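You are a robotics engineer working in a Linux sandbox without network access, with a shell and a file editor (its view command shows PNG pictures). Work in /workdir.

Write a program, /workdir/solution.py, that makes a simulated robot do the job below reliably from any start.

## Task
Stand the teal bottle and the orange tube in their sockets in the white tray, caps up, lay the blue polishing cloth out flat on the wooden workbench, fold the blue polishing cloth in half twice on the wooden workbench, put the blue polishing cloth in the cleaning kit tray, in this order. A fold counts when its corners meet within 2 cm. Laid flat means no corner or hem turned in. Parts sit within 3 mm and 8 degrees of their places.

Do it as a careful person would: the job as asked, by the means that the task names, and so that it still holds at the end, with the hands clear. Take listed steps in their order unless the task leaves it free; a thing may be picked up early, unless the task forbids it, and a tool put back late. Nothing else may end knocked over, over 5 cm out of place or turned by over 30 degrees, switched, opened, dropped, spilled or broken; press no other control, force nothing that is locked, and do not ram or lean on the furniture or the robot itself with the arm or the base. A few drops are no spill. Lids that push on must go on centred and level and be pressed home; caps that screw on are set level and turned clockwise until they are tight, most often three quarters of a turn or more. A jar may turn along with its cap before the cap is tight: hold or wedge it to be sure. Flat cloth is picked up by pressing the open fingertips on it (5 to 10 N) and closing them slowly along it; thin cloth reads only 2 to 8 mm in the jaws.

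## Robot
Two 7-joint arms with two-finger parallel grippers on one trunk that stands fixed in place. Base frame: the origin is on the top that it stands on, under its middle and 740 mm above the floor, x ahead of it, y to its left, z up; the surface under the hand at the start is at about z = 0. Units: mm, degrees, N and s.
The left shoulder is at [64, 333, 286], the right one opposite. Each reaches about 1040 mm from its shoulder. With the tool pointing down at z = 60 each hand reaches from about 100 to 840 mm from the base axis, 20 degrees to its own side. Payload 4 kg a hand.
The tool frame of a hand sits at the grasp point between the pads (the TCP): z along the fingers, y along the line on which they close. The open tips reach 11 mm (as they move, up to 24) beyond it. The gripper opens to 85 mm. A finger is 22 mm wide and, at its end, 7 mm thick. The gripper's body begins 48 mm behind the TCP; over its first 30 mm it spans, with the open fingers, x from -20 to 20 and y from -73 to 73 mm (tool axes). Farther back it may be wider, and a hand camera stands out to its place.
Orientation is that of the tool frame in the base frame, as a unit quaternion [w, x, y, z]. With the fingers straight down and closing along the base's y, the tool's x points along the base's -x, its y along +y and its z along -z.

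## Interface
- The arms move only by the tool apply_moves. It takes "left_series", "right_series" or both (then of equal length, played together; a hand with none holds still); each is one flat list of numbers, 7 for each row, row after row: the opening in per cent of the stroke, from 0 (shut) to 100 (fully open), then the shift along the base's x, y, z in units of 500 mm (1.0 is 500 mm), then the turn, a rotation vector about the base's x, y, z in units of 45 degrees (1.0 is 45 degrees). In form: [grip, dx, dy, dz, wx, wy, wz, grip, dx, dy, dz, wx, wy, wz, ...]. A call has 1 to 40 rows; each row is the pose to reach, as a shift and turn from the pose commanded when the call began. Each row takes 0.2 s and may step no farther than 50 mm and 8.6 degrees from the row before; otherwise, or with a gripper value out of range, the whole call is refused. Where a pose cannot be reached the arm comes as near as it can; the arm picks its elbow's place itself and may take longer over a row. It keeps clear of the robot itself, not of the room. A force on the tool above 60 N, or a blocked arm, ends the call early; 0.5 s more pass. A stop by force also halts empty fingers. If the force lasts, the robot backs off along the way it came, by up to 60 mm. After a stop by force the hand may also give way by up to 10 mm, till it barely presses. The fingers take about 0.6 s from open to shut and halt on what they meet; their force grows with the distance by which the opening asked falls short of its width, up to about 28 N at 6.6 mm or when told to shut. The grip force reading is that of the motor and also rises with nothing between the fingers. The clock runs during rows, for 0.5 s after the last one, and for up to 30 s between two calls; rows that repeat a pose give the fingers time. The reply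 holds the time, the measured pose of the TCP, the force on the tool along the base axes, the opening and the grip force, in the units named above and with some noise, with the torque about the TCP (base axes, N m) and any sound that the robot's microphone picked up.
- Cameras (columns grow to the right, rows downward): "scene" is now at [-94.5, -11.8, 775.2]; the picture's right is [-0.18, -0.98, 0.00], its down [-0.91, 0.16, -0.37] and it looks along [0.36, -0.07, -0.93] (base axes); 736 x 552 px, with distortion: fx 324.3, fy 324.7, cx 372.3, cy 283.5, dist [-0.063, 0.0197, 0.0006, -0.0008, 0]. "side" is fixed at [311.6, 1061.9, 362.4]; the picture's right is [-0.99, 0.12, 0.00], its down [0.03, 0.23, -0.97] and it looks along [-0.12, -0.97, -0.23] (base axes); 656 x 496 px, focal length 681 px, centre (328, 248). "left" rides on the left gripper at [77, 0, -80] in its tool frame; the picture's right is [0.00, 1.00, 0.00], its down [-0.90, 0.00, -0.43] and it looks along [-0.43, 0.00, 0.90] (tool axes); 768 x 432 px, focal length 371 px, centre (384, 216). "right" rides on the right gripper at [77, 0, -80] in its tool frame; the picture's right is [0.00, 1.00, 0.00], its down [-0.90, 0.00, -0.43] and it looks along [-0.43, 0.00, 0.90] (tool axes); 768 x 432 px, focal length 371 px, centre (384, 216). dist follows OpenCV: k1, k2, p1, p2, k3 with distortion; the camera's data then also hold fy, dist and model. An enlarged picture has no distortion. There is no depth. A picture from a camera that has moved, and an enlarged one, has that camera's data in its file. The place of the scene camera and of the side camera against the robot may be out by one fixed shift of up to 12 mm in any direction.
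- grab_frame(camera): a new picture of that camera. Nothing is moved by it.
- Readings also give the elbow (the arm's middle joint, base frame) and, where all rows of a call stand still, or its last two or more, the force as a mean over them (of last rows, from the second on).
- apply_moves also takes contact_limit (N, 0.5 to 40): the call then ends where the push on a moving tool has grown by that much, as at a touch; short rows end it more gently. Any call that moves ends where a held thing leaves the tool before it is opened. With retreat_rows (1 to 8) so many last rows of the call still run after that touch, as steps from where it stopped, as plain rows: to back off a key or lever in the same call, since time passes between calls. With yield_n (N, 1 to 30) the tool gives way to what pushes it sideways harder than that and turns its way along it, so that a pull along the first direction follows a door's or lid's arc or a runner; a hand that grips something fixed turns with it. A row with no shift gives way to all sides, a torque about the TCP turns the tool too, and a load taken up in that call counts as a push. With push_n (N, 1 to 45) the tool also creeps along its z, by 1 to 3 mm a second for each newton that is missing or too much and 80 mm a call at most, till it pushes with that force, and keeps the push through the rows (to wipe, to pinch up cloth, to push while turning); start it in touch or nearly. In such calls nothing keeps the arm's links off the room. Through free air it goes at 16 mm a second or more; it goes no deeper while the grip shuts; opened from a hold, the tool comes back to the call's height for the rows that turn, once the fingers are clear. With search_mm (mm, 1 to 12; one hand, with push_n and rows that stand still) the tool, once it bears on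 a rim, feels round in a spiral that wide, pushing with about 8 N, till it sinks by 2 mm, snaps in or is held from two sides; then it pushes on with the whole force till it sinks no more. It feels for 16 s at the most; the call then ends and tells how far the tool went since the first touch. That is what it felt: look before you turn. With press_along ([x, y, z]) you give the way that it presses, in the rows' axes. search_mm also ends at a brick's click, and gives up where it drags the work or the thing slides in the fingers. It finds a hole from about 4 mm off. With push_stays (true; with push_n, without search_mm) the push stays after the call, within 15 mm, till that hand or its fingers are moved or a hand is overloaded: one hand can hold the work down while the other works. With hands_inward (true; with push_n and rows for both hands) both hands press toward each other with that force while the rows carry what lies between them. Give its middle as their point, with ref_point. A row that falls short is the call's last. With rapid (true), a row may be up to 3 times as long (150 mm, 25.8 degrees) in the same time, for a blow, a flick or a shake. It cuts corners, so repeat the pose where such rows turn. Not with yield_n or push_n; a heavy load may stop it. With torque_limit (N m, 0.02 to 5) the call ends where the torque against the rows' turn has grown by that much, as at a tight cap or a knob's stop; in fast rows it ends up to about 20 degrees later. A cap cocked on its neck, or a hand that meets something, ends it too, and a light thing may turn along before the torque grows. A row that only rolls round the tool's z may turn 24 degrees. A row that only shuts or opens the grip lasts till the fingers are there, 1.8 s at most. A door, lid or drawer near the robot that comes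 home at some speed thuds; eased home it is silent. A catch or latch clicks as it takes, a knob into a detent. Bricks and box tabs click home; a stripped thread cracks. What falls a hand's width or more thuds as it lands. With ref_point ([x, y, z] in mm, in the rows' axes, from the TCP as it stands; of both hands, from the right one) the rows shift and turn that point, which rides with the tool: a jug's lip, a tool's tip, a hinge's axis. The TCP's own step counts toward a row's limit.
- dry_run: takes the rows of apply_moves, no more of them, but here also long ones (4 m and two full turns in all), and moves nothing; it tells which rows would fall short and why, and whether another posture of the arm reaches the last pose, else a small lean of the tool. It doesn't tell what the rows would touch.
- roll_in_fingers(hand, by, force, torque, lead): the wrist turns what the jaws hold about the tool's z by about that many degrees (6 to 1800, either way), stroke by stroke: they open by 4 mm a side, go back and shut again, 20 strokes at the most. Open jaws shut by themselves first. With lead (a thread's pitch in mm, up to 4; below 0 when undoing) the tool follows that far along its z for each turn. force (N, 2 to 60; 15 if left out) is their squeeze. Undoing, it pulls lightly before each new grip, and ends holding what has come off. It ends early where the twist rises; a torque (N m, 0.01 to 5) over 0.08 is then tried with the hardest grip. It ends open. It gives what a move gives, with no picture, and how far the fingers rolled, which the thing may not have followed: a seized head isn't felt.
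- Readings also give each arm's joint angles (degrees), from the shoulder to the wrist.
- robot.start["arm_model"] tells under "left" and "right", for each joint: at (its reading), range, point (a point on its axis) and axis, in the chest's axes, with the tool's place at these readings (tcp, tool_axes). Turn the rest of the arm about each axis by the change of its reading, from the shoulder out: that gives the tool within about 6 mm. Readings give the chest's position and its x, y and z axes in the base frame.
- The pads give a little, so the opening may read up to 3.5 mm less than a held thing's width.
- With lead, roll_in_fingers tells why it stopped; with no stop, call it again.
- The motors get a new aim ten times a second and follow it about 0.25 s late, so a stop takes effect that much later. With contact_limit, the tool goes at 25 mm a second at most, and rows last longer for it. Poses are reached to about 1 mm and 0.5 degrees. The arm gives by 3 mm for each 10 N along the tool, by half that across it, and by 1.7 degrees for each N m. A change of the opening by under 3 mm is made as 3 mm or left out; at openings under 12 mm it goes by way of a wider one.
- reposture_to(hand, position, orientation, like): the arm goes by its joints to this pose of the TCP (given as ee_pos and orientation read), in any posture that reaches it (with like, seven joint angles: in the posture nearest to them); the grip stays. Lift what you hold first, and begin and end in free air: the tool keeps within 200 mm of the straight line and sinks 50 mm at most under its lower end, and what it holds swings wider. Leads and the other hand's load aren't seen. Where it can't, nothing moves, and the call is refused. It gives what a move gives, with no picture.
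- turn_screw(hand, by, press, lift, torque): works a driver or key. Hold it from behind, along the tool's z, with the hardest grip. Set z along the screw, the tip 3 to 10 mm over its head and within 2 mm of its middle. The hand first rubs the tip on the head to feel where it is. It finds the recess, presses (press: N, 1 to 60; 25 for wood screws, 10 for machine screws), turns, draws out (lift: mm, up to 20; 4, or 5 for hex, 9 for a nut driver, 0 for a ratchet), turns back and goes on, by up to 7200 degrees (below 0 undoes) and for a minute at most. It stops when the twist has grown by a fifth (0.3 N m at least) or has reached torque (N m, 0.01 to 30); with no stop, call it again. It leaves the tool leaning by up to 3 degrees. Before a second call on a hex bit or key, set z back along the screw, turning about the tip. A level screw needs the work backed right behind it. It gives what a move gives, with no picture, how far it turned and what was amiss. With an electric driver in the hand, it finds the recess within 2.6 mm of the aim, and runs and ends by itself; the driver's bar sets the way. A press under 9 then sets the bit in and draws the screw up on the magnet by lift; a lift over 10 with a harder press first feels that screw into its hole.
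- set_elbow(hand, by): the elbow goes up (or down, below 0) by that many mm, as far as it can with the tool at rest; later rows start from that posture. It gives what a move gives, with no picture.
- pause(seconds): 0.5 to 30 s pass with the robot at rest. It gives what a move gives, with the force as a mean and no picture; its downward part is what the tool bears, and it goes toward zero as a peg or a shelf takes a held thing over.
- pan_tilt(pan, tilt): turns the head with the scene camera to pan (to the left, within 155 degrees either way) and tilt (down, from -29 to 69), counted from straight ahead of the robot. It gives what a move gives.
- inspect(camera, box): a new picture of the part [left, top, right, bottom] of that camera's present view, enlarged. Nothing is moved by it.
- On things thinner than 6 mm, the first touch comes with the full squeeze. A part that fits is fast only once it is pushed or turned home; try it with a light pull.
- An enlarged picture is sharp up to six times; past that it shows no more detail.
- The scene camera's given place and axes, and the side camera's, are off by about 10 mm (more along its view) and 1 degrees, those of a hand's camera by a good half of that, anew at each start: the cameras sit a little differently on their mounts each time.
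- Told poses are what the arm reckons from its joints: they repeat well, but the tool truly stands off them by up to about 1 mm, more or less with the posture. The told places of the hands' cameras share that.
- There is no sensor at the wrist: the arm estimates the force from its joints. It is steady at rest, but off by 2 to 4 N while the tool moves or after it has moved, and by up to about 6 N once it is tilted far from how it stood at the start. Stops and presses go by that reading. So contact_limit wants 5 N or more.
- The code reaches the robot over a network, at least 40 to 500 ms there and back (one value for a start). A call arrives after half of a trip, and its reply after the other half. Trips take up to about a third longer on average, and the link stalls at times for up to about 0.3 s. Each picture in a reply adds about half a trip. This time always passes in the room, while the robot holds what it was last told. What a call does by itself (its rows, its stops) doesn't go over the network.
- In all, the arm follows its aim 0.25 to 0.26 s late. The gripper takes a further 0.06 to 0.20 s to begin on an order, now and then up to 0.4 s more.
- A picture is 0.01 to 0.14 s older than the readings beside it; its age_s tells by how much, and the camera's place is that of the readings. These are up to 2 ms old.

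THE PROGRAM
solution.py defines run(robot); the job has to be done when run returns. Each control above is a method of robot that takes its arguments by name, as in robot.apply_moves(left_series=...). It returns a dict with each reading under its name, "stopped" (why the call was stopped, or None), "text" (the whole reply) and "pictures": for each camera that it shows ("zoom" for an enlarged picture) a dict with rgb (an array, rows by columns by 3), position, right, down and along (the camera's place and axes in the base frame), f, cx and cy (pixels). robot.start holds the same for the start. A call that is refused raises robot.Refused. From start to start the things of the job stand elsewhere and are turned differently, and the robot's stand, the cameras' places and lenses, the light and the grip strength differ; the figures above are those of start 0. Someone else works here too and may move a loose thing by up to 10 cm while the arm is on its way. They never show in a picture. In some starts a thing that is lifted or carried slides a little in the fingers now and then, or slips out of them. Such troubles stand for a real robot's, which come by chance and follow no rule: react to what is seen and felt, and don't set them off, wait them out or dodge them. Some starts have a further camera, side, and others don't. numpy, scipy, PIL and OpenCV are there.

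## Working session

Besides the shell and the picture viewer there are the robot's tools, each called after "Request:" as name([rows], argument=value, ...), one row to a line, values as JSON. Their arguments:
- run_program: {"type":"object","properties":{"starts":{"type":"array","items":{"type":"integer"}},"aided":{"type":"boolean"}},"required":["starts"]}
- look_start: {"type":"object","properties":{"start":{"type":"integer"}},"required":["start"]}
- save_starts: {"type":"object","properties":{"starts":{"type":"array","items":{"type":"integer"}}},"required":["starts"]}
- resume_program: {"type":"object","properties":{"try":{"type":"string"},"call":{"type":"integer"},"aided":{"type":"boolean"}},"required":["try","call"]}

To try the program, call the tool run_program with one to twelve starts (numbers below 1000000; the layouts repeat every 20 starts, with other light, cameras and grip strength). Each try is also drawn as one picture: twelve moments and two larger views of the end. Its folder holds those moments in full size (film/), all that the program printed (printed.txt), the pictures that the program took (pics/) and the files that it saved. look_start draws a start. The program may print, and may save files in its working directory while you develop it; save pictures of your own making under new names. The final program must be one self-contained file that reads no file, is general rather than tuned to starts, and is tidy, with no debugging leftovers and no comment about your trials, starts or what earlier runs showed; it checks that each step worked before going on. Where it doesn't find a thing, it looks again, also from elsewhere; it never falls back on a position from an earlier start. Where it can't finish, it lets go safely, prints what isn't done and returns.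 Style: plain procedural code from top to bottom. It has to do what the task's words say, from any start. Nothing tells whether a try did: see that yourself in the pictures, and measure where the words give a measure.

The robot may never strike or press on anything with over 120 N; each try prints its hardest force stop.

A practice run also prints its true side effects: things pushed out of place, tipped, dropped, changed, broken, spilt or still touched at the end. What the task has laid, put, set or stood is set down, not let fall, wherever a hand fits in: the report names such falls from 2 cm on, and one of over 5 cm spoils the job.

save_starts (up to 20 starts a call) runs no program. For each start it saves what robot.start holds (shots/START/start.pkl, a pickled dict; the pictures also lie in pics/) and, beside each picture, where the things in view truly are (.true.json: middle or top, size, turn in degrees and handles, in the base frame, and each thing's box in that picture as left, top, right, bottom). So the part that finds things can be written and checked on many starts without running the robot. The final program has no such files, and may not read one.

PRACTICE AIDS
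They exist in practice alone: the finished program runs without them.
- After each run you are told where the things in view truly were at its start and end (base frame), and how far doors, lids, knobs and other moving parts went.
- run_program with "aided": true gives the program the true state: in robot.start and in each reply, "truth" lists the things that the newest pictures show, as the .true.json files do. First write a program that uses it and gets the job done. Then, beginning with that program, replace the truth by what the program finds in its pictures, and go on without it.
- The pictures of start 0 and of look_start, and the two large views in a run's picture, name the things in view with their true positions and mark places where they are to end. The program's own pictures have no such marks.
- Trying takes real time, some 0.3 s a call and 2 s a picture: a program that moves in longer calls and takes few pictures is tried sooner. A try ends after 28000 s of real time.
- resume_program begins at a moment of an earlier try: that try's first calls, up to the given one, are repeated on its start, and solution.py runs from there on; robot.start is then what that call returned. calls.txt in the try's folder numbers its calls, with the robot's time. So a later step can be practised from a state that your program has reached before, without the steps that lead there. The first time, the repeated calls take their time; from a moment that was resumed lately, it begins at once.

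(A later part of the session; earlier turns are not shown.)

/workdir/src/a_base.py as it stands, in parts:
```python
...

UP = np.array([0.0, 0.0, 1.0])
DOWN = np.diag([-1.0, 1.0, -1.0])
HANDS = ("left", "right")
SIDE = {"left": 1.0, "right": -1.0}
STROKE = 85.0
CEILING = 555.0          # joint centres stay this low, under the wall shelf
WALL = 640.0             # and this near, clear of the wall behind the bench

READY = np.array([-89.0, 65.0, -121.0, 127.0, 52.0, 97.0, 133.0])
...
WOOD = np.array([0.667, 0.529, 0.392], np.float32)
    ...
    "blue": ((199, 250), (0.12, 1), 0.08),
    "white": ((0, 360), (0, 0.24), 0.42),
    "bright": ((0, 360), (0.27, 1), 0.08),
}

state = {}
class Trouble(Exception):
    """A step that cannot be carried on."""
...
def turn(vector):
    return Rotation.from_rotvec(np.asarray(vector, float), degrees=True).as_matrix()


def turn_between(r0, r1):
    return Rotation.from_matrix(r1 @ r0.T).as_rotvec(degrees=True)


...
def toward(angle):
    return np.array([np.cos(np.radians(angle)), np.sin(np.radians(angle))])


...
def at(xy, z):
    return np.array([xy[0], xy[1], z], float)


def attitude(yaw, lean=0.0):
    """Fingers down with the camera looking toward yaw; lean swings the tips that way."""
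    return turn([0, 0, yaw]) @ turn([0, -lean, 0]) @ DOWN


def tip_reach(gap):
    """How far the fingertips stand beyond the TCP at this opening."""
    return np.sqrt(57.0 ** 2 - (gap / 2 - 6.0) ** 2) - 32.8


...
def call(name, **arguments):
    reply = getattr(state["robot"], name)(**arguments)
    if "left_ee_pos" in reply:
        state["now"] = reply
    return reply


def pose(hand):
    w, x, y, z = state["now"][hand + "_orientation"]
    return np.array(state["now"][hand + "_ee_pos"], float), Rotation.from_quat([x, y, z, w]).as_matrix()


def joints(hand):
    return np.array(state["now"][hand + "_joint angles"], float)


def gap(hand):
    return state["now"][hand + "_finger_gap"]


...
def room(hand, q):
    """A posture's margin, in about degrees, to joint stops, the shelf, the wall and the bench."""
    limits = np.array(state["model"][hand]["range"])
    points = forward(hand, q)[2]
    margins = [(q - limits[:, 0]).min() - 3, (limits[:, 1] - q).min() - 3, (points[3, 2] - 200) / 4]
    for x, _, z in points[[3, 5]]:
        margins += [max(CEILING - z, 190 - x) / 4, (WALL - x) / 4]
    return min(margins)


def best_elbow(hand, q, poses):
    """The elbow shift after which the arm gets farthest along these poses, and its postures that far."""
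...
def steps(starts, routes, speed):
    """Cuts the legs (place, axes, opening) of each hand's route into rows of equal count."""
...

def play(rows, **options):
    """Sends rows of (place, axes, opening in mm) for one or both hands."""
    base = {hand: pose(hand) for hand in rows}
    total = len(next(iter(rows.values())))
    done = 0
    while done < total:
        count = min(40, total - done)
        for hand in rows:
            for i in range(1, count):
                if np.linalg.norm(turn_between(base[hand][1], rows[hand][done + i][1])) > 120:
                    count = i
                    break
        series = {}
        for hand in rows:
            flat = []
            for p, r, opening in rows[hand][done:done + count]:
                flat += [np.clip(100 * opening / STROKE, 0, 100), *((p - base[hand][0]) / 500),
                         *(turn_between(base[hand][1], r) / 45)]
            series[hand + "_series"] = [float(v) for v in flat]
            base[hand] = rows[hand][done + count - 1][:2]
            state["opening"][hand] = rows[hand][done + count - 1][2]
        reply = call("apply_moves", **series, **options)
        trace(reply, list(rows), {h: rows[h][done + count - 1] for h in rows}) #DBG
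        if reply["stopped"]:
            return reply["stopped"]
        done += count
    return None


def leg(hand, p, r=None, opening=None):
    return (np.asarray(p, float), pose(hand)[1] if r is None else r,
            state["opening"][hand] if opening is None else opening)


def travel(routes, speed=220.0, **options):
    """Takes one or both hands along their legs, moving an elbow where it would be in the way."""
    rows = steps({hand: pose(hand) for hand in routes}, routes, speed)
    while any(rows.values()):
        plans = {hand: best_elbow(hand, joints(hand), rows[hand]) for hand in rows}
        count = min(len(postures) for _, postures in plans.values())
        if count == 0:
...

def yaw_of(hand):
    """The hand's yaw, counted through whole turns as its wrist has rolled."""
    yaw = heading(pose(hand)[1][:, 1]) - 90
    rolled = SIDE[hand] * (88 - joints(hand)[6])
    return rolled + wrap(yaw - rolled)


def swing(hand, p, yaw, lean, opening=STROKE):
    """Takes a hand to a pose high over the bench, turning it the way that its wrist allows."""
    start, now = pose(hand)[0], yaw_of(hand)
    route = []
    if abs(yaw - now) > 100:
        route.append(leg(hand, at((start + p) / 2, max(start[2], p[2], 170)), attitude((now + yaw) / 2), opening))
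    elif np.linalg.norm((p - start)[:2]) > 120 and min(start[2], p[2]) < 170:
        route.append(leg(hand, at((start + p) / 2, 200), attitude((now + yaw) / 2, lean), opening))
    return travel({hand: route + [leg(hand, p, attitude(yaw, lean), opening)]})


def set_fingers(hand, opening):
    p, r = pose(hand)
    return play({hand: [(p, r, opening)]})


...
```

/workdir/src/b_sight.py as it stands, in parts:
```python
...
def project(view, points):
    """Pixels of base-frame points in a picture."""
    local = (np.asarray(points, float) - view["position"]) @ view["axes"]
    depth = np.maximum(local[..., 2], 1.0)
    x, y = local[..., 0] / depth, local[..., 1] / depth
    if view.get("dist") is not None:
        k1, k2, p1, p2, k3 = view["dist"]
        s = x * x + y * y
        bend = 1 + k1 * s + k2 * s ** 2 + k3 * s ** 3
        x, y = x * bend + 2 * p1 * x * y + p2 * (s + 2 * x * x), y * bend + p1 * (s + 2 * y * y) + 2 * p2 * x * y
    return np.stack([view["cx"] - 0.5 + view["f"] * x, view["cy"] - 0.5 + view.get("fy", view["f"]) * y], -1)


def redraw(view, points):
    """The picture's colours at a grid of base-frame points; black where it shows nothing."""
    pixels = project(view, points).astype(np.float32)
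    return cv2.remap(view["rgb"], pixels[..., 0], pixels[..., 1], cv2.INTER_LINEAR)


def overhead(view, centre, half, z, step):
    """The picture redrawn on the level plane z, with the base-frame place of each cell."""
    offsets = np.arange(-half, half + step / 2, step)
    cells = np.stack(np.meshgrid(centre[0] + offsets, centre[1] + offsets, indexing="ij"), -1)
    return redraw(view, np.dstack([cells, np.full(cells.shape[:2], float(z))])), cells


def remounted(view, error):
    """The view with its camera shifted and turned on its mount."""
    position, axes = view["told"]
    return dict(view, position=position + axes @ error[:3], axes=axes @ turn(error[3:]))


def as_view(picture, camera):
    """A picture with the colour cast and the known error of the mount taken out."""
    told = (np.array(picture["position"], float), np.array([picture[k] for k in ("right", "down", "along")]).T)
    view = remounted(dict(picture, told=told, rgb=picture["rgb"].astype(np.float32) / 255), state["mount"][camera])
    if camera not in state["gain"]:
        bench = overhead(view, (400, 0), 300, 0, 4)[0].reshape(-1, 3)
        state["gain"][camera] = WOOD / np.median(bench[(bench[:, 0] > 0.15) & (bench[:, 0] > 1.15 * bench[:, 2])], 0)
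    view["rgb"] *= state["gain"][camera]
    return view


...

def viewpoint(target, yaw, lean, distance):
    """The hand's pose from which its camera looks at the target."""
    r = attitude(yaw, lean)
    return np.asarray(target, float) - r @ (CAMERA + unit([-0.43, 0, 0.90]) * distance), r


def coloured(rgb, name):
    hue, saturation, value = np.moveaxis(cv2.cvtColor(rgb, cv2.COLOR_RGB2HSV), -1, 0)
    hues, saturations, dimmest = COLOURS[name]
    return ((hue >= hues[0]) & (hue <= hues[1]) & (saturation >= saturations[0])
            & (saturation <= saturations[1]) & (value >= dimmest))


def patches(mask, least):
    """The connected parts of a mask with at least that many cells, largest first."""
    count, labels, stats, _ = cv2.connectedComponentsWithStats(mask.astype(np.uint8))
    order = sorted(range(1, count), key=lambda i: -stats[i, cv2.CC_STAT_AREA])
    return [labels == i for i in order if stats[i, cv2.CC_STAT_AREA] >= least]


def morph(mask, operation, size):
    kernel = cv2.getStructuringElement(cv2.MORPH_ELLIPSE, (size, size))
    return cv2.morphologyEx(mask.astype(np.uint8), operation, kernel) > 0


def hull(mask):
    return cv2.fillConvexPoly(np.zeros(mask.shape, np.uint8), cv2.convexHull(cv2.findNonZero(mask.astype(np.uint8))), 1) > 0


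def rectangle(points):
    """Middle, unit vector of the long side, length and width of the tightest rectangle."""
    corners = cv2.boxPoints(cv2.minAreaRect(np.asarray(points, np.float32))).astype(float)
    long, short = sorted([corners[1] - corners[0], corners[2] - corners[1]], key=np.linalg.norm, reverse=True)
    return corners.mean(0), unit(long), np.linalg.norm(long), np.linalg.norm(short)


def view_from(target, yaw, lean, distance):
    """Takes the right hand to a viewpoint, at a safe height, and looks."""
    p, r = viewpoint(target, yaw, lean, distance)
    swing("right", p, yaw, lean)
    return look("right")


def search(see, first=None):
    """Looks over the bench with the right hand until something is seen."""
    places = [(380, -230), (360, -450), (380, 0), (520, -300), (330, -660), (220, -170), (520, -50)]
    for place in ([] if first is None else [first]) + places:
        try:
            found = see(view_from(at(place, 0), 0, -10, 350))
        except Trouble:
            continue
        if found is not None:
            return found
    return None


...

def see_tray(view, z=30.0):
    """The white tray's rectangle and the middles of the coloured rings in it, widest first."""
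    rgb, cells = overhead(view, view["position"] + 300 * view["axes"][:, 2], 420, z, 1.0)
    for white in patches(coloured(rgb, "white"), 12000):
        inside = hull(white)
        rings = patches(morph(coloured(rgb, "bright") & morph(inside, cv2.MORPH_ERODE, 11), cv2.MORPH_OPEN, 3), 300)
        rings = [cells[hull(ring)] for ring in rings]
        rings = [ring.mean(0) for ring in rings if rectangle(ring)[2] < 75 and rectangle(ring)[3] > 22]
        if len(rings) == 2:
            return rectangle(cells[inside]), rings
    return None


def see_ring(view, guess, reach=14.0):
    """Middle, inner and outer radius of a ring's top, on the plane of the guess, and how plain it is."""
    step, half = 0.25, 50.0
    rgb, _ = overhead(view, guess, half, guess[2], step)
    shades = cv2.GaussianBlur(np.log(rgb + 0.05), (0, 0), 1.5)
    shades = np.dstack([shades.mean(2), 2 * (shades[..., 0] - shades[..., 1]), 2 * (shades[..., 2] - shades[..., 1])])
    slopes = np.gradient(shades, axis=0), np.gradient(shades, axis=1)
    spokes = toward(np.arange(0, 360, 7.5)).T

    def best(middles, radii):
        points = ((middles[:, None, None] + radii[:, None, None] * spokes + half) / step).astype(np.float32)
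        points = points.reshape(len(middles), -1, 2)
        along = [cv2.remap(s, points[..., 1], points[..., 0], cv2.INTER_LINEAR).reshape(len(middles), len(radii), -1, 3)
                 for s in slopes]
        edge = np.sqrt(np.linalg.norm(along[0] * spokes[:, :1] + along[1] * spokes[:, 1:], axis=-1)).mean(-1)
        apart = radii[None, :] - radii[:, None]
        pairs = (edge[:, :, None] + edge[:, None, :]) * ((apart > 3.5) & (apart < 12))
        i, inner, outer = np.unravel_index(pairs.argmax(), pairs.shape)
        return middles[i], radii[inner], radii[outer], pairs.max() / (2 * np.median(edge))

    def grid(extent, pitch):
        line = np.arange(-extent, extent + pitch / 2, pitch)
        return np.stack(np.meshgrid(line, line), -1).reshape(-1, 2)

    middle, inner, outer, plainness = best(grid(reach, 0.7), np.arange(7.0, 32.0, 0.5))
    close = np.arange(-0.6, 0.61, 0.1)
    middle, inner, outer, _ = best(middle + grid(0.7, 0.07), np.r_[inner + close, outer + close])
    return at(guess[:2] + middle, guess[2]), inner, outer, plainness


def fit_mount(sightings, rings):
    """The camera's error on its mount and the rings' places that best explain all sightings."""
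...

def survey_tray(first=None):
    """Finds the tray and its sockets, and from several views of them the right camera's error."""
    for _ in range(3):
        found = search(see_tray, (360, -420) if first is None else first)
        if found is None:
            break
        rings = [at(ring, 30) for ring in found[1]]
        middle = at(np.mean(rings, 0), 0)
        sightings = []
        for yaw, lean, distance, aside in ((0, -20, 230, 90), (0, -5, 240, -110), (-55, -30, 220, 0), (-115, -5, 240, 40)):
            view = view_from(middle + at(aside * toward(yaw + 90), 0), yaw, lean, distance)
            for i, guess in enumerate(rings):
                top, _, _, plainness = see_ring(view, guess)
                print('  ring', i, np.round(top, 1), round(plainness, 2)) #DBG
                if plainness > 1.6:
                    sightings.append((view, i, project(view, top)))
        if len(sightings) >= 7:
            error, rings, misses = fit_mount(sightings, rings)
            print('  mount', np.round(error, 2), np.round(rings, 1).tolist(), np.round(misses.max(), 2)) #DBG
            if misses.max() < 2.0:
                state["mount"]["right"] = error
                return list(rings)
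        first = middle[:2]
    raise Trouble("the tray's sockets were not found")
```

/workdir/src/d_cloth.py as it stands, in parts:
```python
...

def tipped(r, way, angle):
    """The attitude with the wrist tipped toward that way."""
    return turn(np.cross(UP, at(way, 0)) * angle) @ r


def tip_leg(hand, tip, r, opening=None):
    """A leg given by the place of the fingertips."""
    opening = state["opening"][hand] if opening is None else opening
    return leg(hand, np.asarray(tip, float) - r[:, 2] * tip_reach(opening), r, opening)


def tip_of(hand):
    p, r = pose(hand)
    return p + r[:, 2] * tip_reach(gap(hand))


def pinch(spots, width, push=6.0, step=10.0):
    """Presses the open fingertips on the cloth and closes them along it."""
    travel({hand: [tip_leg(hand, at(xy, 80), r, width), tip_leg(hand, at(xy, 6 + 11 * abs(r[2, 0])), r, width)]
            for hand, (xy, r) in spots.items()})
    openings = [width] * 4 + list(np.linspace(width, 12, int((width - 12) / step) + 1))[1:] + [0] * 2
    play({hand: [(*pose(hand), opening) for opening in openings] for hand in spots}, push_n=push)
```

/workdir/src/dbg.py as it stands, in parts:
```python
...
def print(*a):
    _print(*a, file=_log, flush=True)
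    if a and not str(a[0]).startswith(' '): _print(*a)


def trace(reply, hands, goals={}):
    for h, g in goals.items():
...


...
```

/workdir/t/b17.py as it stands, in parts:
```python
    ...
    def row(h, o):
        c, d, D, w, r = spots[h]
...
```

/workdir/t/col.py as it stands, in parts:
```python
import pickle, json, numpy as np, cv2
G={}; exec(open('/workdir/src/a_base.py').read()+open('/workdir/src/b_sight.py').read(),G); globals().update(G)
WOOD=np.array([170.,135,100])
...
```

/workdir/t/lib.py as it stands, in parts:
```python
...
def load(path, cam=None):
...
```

```bash
cd /workdir
python3 - <<'EOF'
import re
s=open('src/a_base.py').read()
s=s.replace('''WALL = 640.0             # and this near, clear of the wall behind the bench
''','''WALL_MARGIN = 75.0       # and this far from the wall behind the bench
CLOTH = 290.0            # side of the square cloth
''')
s=s.replace('''UP = np.array([0.0, 0.0, 1.0])
''','''UP = np.array([0.0, 0.0, 1.0])
AHEAD = np.array([1.0, 0.0])
LEFT = np.array([0.0, 1.0])
''')
s=s.replace('''    "white": ((0, 360), (0, 0.24), 0.42),
''','''    "white": ((0, 360), (0, 0.24), 0.42),
    "wood": ((15, 50), (0.27, 0.62), 0.3),
''')
s=s.replace('''    reply = getattr(state["robot"], name)(**arguments)
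''','''    try:
        reply = getattr(state["robot"], name)(**arguments)
    except state["robot"].Refused as refusal:
        raise Trouble(f"the robot refused a move: {refusal}")
''')
s=s.replace('(WALL - x) / 4]','(state["wall"] - WALL_MARGIN - x) / 4]')
a=s.index('def play('); b=s.index('def yaw_of')
s=s[:a]+'''def play(rows, **options):
    """Sends rows of (place, axes, opening in mm) for one or both hands. True if a touch ended them."""
    base = {hand: pose(hand) for hand in rows}
    first = steps(base, {hand: rows[hand][:1] for hand in rows}, 240.0)
    rows = {hand: first[hand] + rows[hand][1:] for hand in rows}
    while any(rows.values()):
        count = 40
        for hand in rows:
            turns = [np.linalg.norm(turn_between(base[hand][1], row[1])) for row in rows[hand]]
            count = min(count, next((i for i, angle in enumerate(turns) if angle > 120), len(turns)))
        series = {}
        for hand in rows:
            flat = []
            for p, r, opening in rows[hand][:count]:
                flat += [np.clip(100 * opening / STROKE, 0, 100), *((p - base[hand][0]) / 500),
                         *(turn_between(base[hand][1], r) / 45)]
            series[hand + "_series"] = [float(v) for v in flat]
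            base[hand], state["opening"][hand] = (p, r), opening
        stopped = call("apply_moves", **series, **options)["stopped"]
        trace(state["now"], list(rows), base) #DBG
        if stopped:
            if "left the tool" in stopped or not {"contact_limit", "search_mm"} & set(options):
                raise Trouble(stopped)
            return True
        rows = {hand: rows[hand][count:] for hand in rows}
    return False


def leg(hand, p, r=None, opening=None):
    return (np.asarray(p, float), pose(hand)[1] if r is None else r,
            state["opening"][hand] if opening is None else opening)


def travel(routes, speed=220.0, **options):
    """Takes one or both hands along their legs, moving an elbow where it would be in the way."""
    rows = steps({hand: pose(hand) for hand in routes}, routes, speed)
    while any(rows.values()):
        plans = {hand: best_elbow(hand, joints(hand), rows[hand]) for hand in rows}
        count = min(len(postures) for _, postures in plans.values())
        if count == 0:
            raise Trouble("an arm has no way to its next pose")
        for hand, (rise, _) in plans.items():
            if rise:
                print('  elbow', hand, rise, count, len(rows[hand])) #DBG
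                call("set_elbow", hand=hand, by=float(rise))
        if play({hand: rows[hand][:count] for hand in rows}, **options):
            return True
        if any(np.linalg.norm(pose(hand)[0] - rows[hand][count - 1][0]) > 25 for hand in rows):
            raise Trouble("an arm fell short of its pose")
        rows = {hand: rows[hand][count:] for hand in rows}
    return False


def move(hand, p, r=None, opening=None, speed=220.0, **options):
    return travel({hand: [leg(hand, p, r, opening)]}, speed, **options)


'''+s[b:]
s=s.replace('''def set_fingers(hand, opening):
    p, r = pose(hand)
    return play({hand: [(p, r, opening)]})
''','''def set_fingers(hands, opening):
    play({hand: [(*pose(hand), opening)] for hand in hands})
''')
s=s.replace("    return travel({hand: route + [leg(hand, p, attitude(yaw, lean), opening)]})","    travel({hand: route + [leg(hand, p, attitude(yaw, lean), opening)]})")
s=s.rstrip()+'''


def tipped(r, way, angle):
    """The attitude with the wrist tipped toward that way."""
    return turn(np.cross(UP, at(way, 0)) * angle) @ r


def tip_leg(hand, tip, r, opening=None):
    """A leg given by the place of the fingertips."""
    opening = state["opening"][hand] if opening is None else opening
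    return leg(hand, np.asarray(tip, float) - r[:, 2] * tip_reach(opening), r, opening)


def tip_of(hand):
    p, r = pose(hand)
    return p + r[:, 2] * tip_reach(gap(hand))


def holding(hand):
    return state["opening"][hand] == 0 and gap(hand) > 1.0


def withdraw():
    """Lowers what the hands still hold, lets go of it and takes them up from the bench."""
    for hand in HANDS:
        try:
            if holding(hand) and tip_of(hand)[2] > 45:
                travel({hand: [tip_leg(hand, at(tip_of(hand), 30), attitude(yaw_of(hand)))]}, 100.0, contact_limit=8)
        except Trouble as trouble:
            print(f"The {hand} hand could not go down: {trouble}")
    for hand in HANDS:
        try:
            set_fingers([hand], min(STROKE, gap(hand) + 25))
        except Trouble as trouble:
            print(f"The {hand} hand could not open: {trouble}")
    for hand in HANDS:
        try:
            p = pose(hand)[0]
            if p[2] < 170:
                travel({hand: [leg(hand, at(p, max(p[2], 110))), leg(hand, at(p, 190), attitude(yaw_of(hand)))]}, 150.0)
        except Trouble as trouble:
            print(f"The {hand} hand could not rise: {trouble}")


'''
open('src/a_base.py','w').write(s)

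s=open('src/b_sight.py').read()
s=s.replace('''def view_from(target''','''def unmoved(outline, spot):
    """Whether the right camera still finds the cloth's outline round this spot where it was."""
    rgb, cells = overhead(look("right"), spot, 42, 3, 3.0)
    depth = np.array([depth_in(outline, cell) for cell in cells.reshape(-1, 2)])
    wrong = np.where(depth > 0, coloured(rgb, "wood").ravel(), coloured(rgb, "blue").ravel())
    print('  unmoved %.3f' % np.mean(wrong & (np.abs(depth) > 8))) #DBG
    return np.mean(wrong & (np.abs(depth) > 8)) < 0.08


def view_from(target''') if False else s
s=s.replace('''def view_from(target''','''def depth_in(outline, point):
    """How far a point lies inside an outline; below 0 outside."""
    return cv2.pointPolygonTest(outline.astype(np.float32), (float(point[0]), float(point[1])), True)


def view_from(target''')
a=s.index('def see_tray('); b=s.index('def see_ring(')
s=s[:a]+'''def see_tray(view):
    """The white tray's rectangle, at the height of its rim, and the coloured rings in it, widest first."""
    rgb, cells = overhead(view, view["position"] + 300 * view["axes"][:, 2], 420, 30, 1.0)
    for white in patches(coloured(rgb, "white"), 9000):
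        inside = hull(white)
        middle, axis, length, width = rectangle(cells[inside])
        if 240 < length < 310 and 180 < width < 250:
            rings = patches(morph(coloured(rgb, "bright") & morph(inside, cv2.MORPH_ERODE, 11), cv2.MORPH_OPEN, 3), 300)
            rings = [cells[hull(ring)] for ring in rings]
            rings = [ring.mean(0) for ring in rings if rectangle(ring)[2] < 75 and rectangle(ring)[3] > 22]
            return dict(middle=middle, axis=axis, length=length, width=width, rings=rings)
    return None


def see_empty_tray(view):
    tray = see_tray(view)
    return tray if tray is not None and len(tray["rings"]) == 2 else None


'''+s[b:]
a=s.index('def survey_tray(')
s=s[:a]+'''def survey_tray():
    """Finds the tray and its sockets, and from several views of them the right camera's error."""
    place = (360, -420)
    for _ in range(3):
        tray = search(see_empty_tray, place)
        if tray is None:
            break
        rings = [at(ring, 30) for ring in tray["rings"]]
        place = np.mean(tray["rings"], 0)
        sightings = []
        for yaw, lean, distance, aside in ((0, -20, 230, 90), (0, -5, 240, -110), (-55, -30, 220, 0), (-115, -5, 240, 40)):
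            view = view_from(at(place + aside * toward(yaw + 90), 0), yaw, lean, distance)
            for i, guess in enumerate(rings):
                top, _, _, plainness = see_ring(view, guess)
                print('  ring', i, np.round(top, 1), round(plainness, 2)) #DBG
                if plainness > 1.6:
                    sightings.append((view, i, project(view, top)))
        if len(sightings) >= 7:
            error, rings, misses = fit_mount(sightings, rings)
            print('  mount', np.round(error, 2), np.round(rings, 1).tolist(), np.round(misses.max(), 2)) #DBG
            if misses.max() < 2.0:
                state["mount"] = error
                state["sockets"] = {"teal": rings[0], "orange": rings[1]}
                state["tray"] = dict(tray, axis=tray["axis"] * np.sign(tray["axis"] @ (tray["middle"] - place)))
                return
    raise Trouble("the tray's sockets were not found")


'''
a=s.index('def as_view('); b=s.index('def viewpoint(')
s=s[:a]+'''def as_view(picture):
    """A picture of the right camera with its colour cast and the known error of its mount taken out."""
    told = (np.array(picture["position"], float), np.array([picture[k] for k in ("right", "down", "along")]).T)
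    view = remounted(dict(picture, told=told, rgb=picture["rgb"].astype(np.float32) / 255), state["mount"])
    if "gain" not in state:
        bench = overhead(view, (400, 0), 300, 0, 4)[0].reshape(-1, 3)
        state["gain"] = WOOD / np.median(bench[(bench[:, 0] > 0.15) & (bench[:, 0] > 1.15 * bench[:, 2])], 0)
    view["rgb"] *= state["gain"]
    return view


def look():
    return as_view(call("grab_frame", camera="right")["pictures"]["right"])


'''+s[b:]
s=s.replace('look("right")','look()')
a=s.index('    x, y = local[..., 0] / depth'); b=s.index('def redraw')
s=s[:a].replace('''    depth = np.maximum(local[..., 2], 1.0)
''','')+'''    return np.array([view["cx"], view["cy"]]) - 0.5 + view["f"] * local[..., :2] / np.maximum(local[..., 2:], 1.0)


'''+s[b:]
s=s.replace("def search(see, first=None):","def search(see, first):").replace("for place in ([] if first is None else [first]) + places:","for place in [first] + places:")
open('src/b_sight.py','w').write(s)
EOF
python3 - <<'EOF'
import json,glob
for k in range(20):
    j=json.load(open(glob.glob(f'/workdir/shots/{k}/pics/*right.json')[0])); print(k,{a:j[a] for a in j if a in('f','fy','cx','cy','dist','model')},end='; ')
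print(open(glob.glob('/workdir/shots/0/pics/*right.true.json')[0]).read()[:2500])
EOF
```

```text
0 {'f': 370.8, 'cx': 384.0, 'cy': 216.0}; 1 {'f': 370.8, 'cx': 384.0, 'cy': 216.0}; 2 {'f': 370.8, 'cx': 384.0, 'cy': 216.0}; 3 {'f': 370.8, 'cx': 384.0, 'cy': 216.0}; 4 {'f': 370.8, 'cx': 384.0, 'cy': 216.0}; 5 {'f': 370.8, 'cx': 384.0, 'cy': 216.0}; 6 {'f': 370.8, 'cx': 384.0, 'cy': 216.0}; 7 {'f': 370.8, 'cx': 384.0, 'cy': 216.0}; 8 {'f': 370.8, 'cx': 384.0, 'cy': 216.0}; 9 {'f': 370.8, 'cx': 384.0, 'cy': 216.0}; 10 {'f': 370.8, 'cx': 384.0, 'cy': 216.0}; 11 {'f': 370.8, 'cx': 384.0, 'cy': 216.0}; 12 {'f': 370.8, 'cx': 384.0, 'cy': 216.0}; 13 {'f': 370.8, 'cx': 384.0, 'cy': 216.0}; 14 {'f': 370.8, 'cx': 384.0, 'cy': 216.0}; 15 {'f': 370.8, 'cx': 384.0, 'cy': 216.0}; 16 {'f': 370.8, 'cx': 384.0, 'cy': 216.0}; 17 {'f': 370.8, 'cx': 384.0, 'cy': 216.0}; 18 {'f': 370.8, 'cx': 384.0, 'cy': 216.0}; 19 {'f': 370.8, 'cx': 384.0, 'cy': 216.0}; {"time_s": 0.0, "things": [{"name": "teal mist bottle", "centre": [478.0, -210.0, 16.0], "size": [32.0, 32.0, 108.0], "yaw": -84.0, "tilt": 90, "foot_top_z": [0.0, 32.0], "box": [223, 118, 290, 252]}, {"name": "orange swab tube", "centre": [330.0, -205.0, 9.0], "size": [19.0, 19.0, 64.0], "yaw": 0.0, "tilt": 89, "foot_top_z": [0.0, 19.0]}, {"name": "blue polishing cloth", "centre": [364.0, 90.0, 16.0], "corners": [[288.0, 146.0, 1.0], [385.0, -76.0, 1.0], [459.0, 14.0, 1.0], [431.0, 176.0, 1.0]], "top_z": 52.0, "own_corners": [[296.0, 162.0, 13.0], [351.0, 89.0, 1.0], [385.0, -76.0, 1.0], [431.0, 176.0, 1.0]], "lies_open": 0.36, "box": [429, 0, 768, 181]}, {"name": "wooden workbench", "top": [339.0, -135.0, 0.0], "size": [1580.0, 798.0], "yaw": 90.0}, {"name": "cleaning kit tray", "top": [340.0, -353.0, 4.0], "size": [198.0, 200.0], "yaw":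 90.0}, {"name": "cleaning kit tray", "centre": [340.0, -385.0, 15.0], "size": [270.0, 210.0, 30.0], "yaw": -90.0, "tilt": 0, "foot_top_z": [0.0, 30.0], "box": [0, 0, 210, 158]}]}
```

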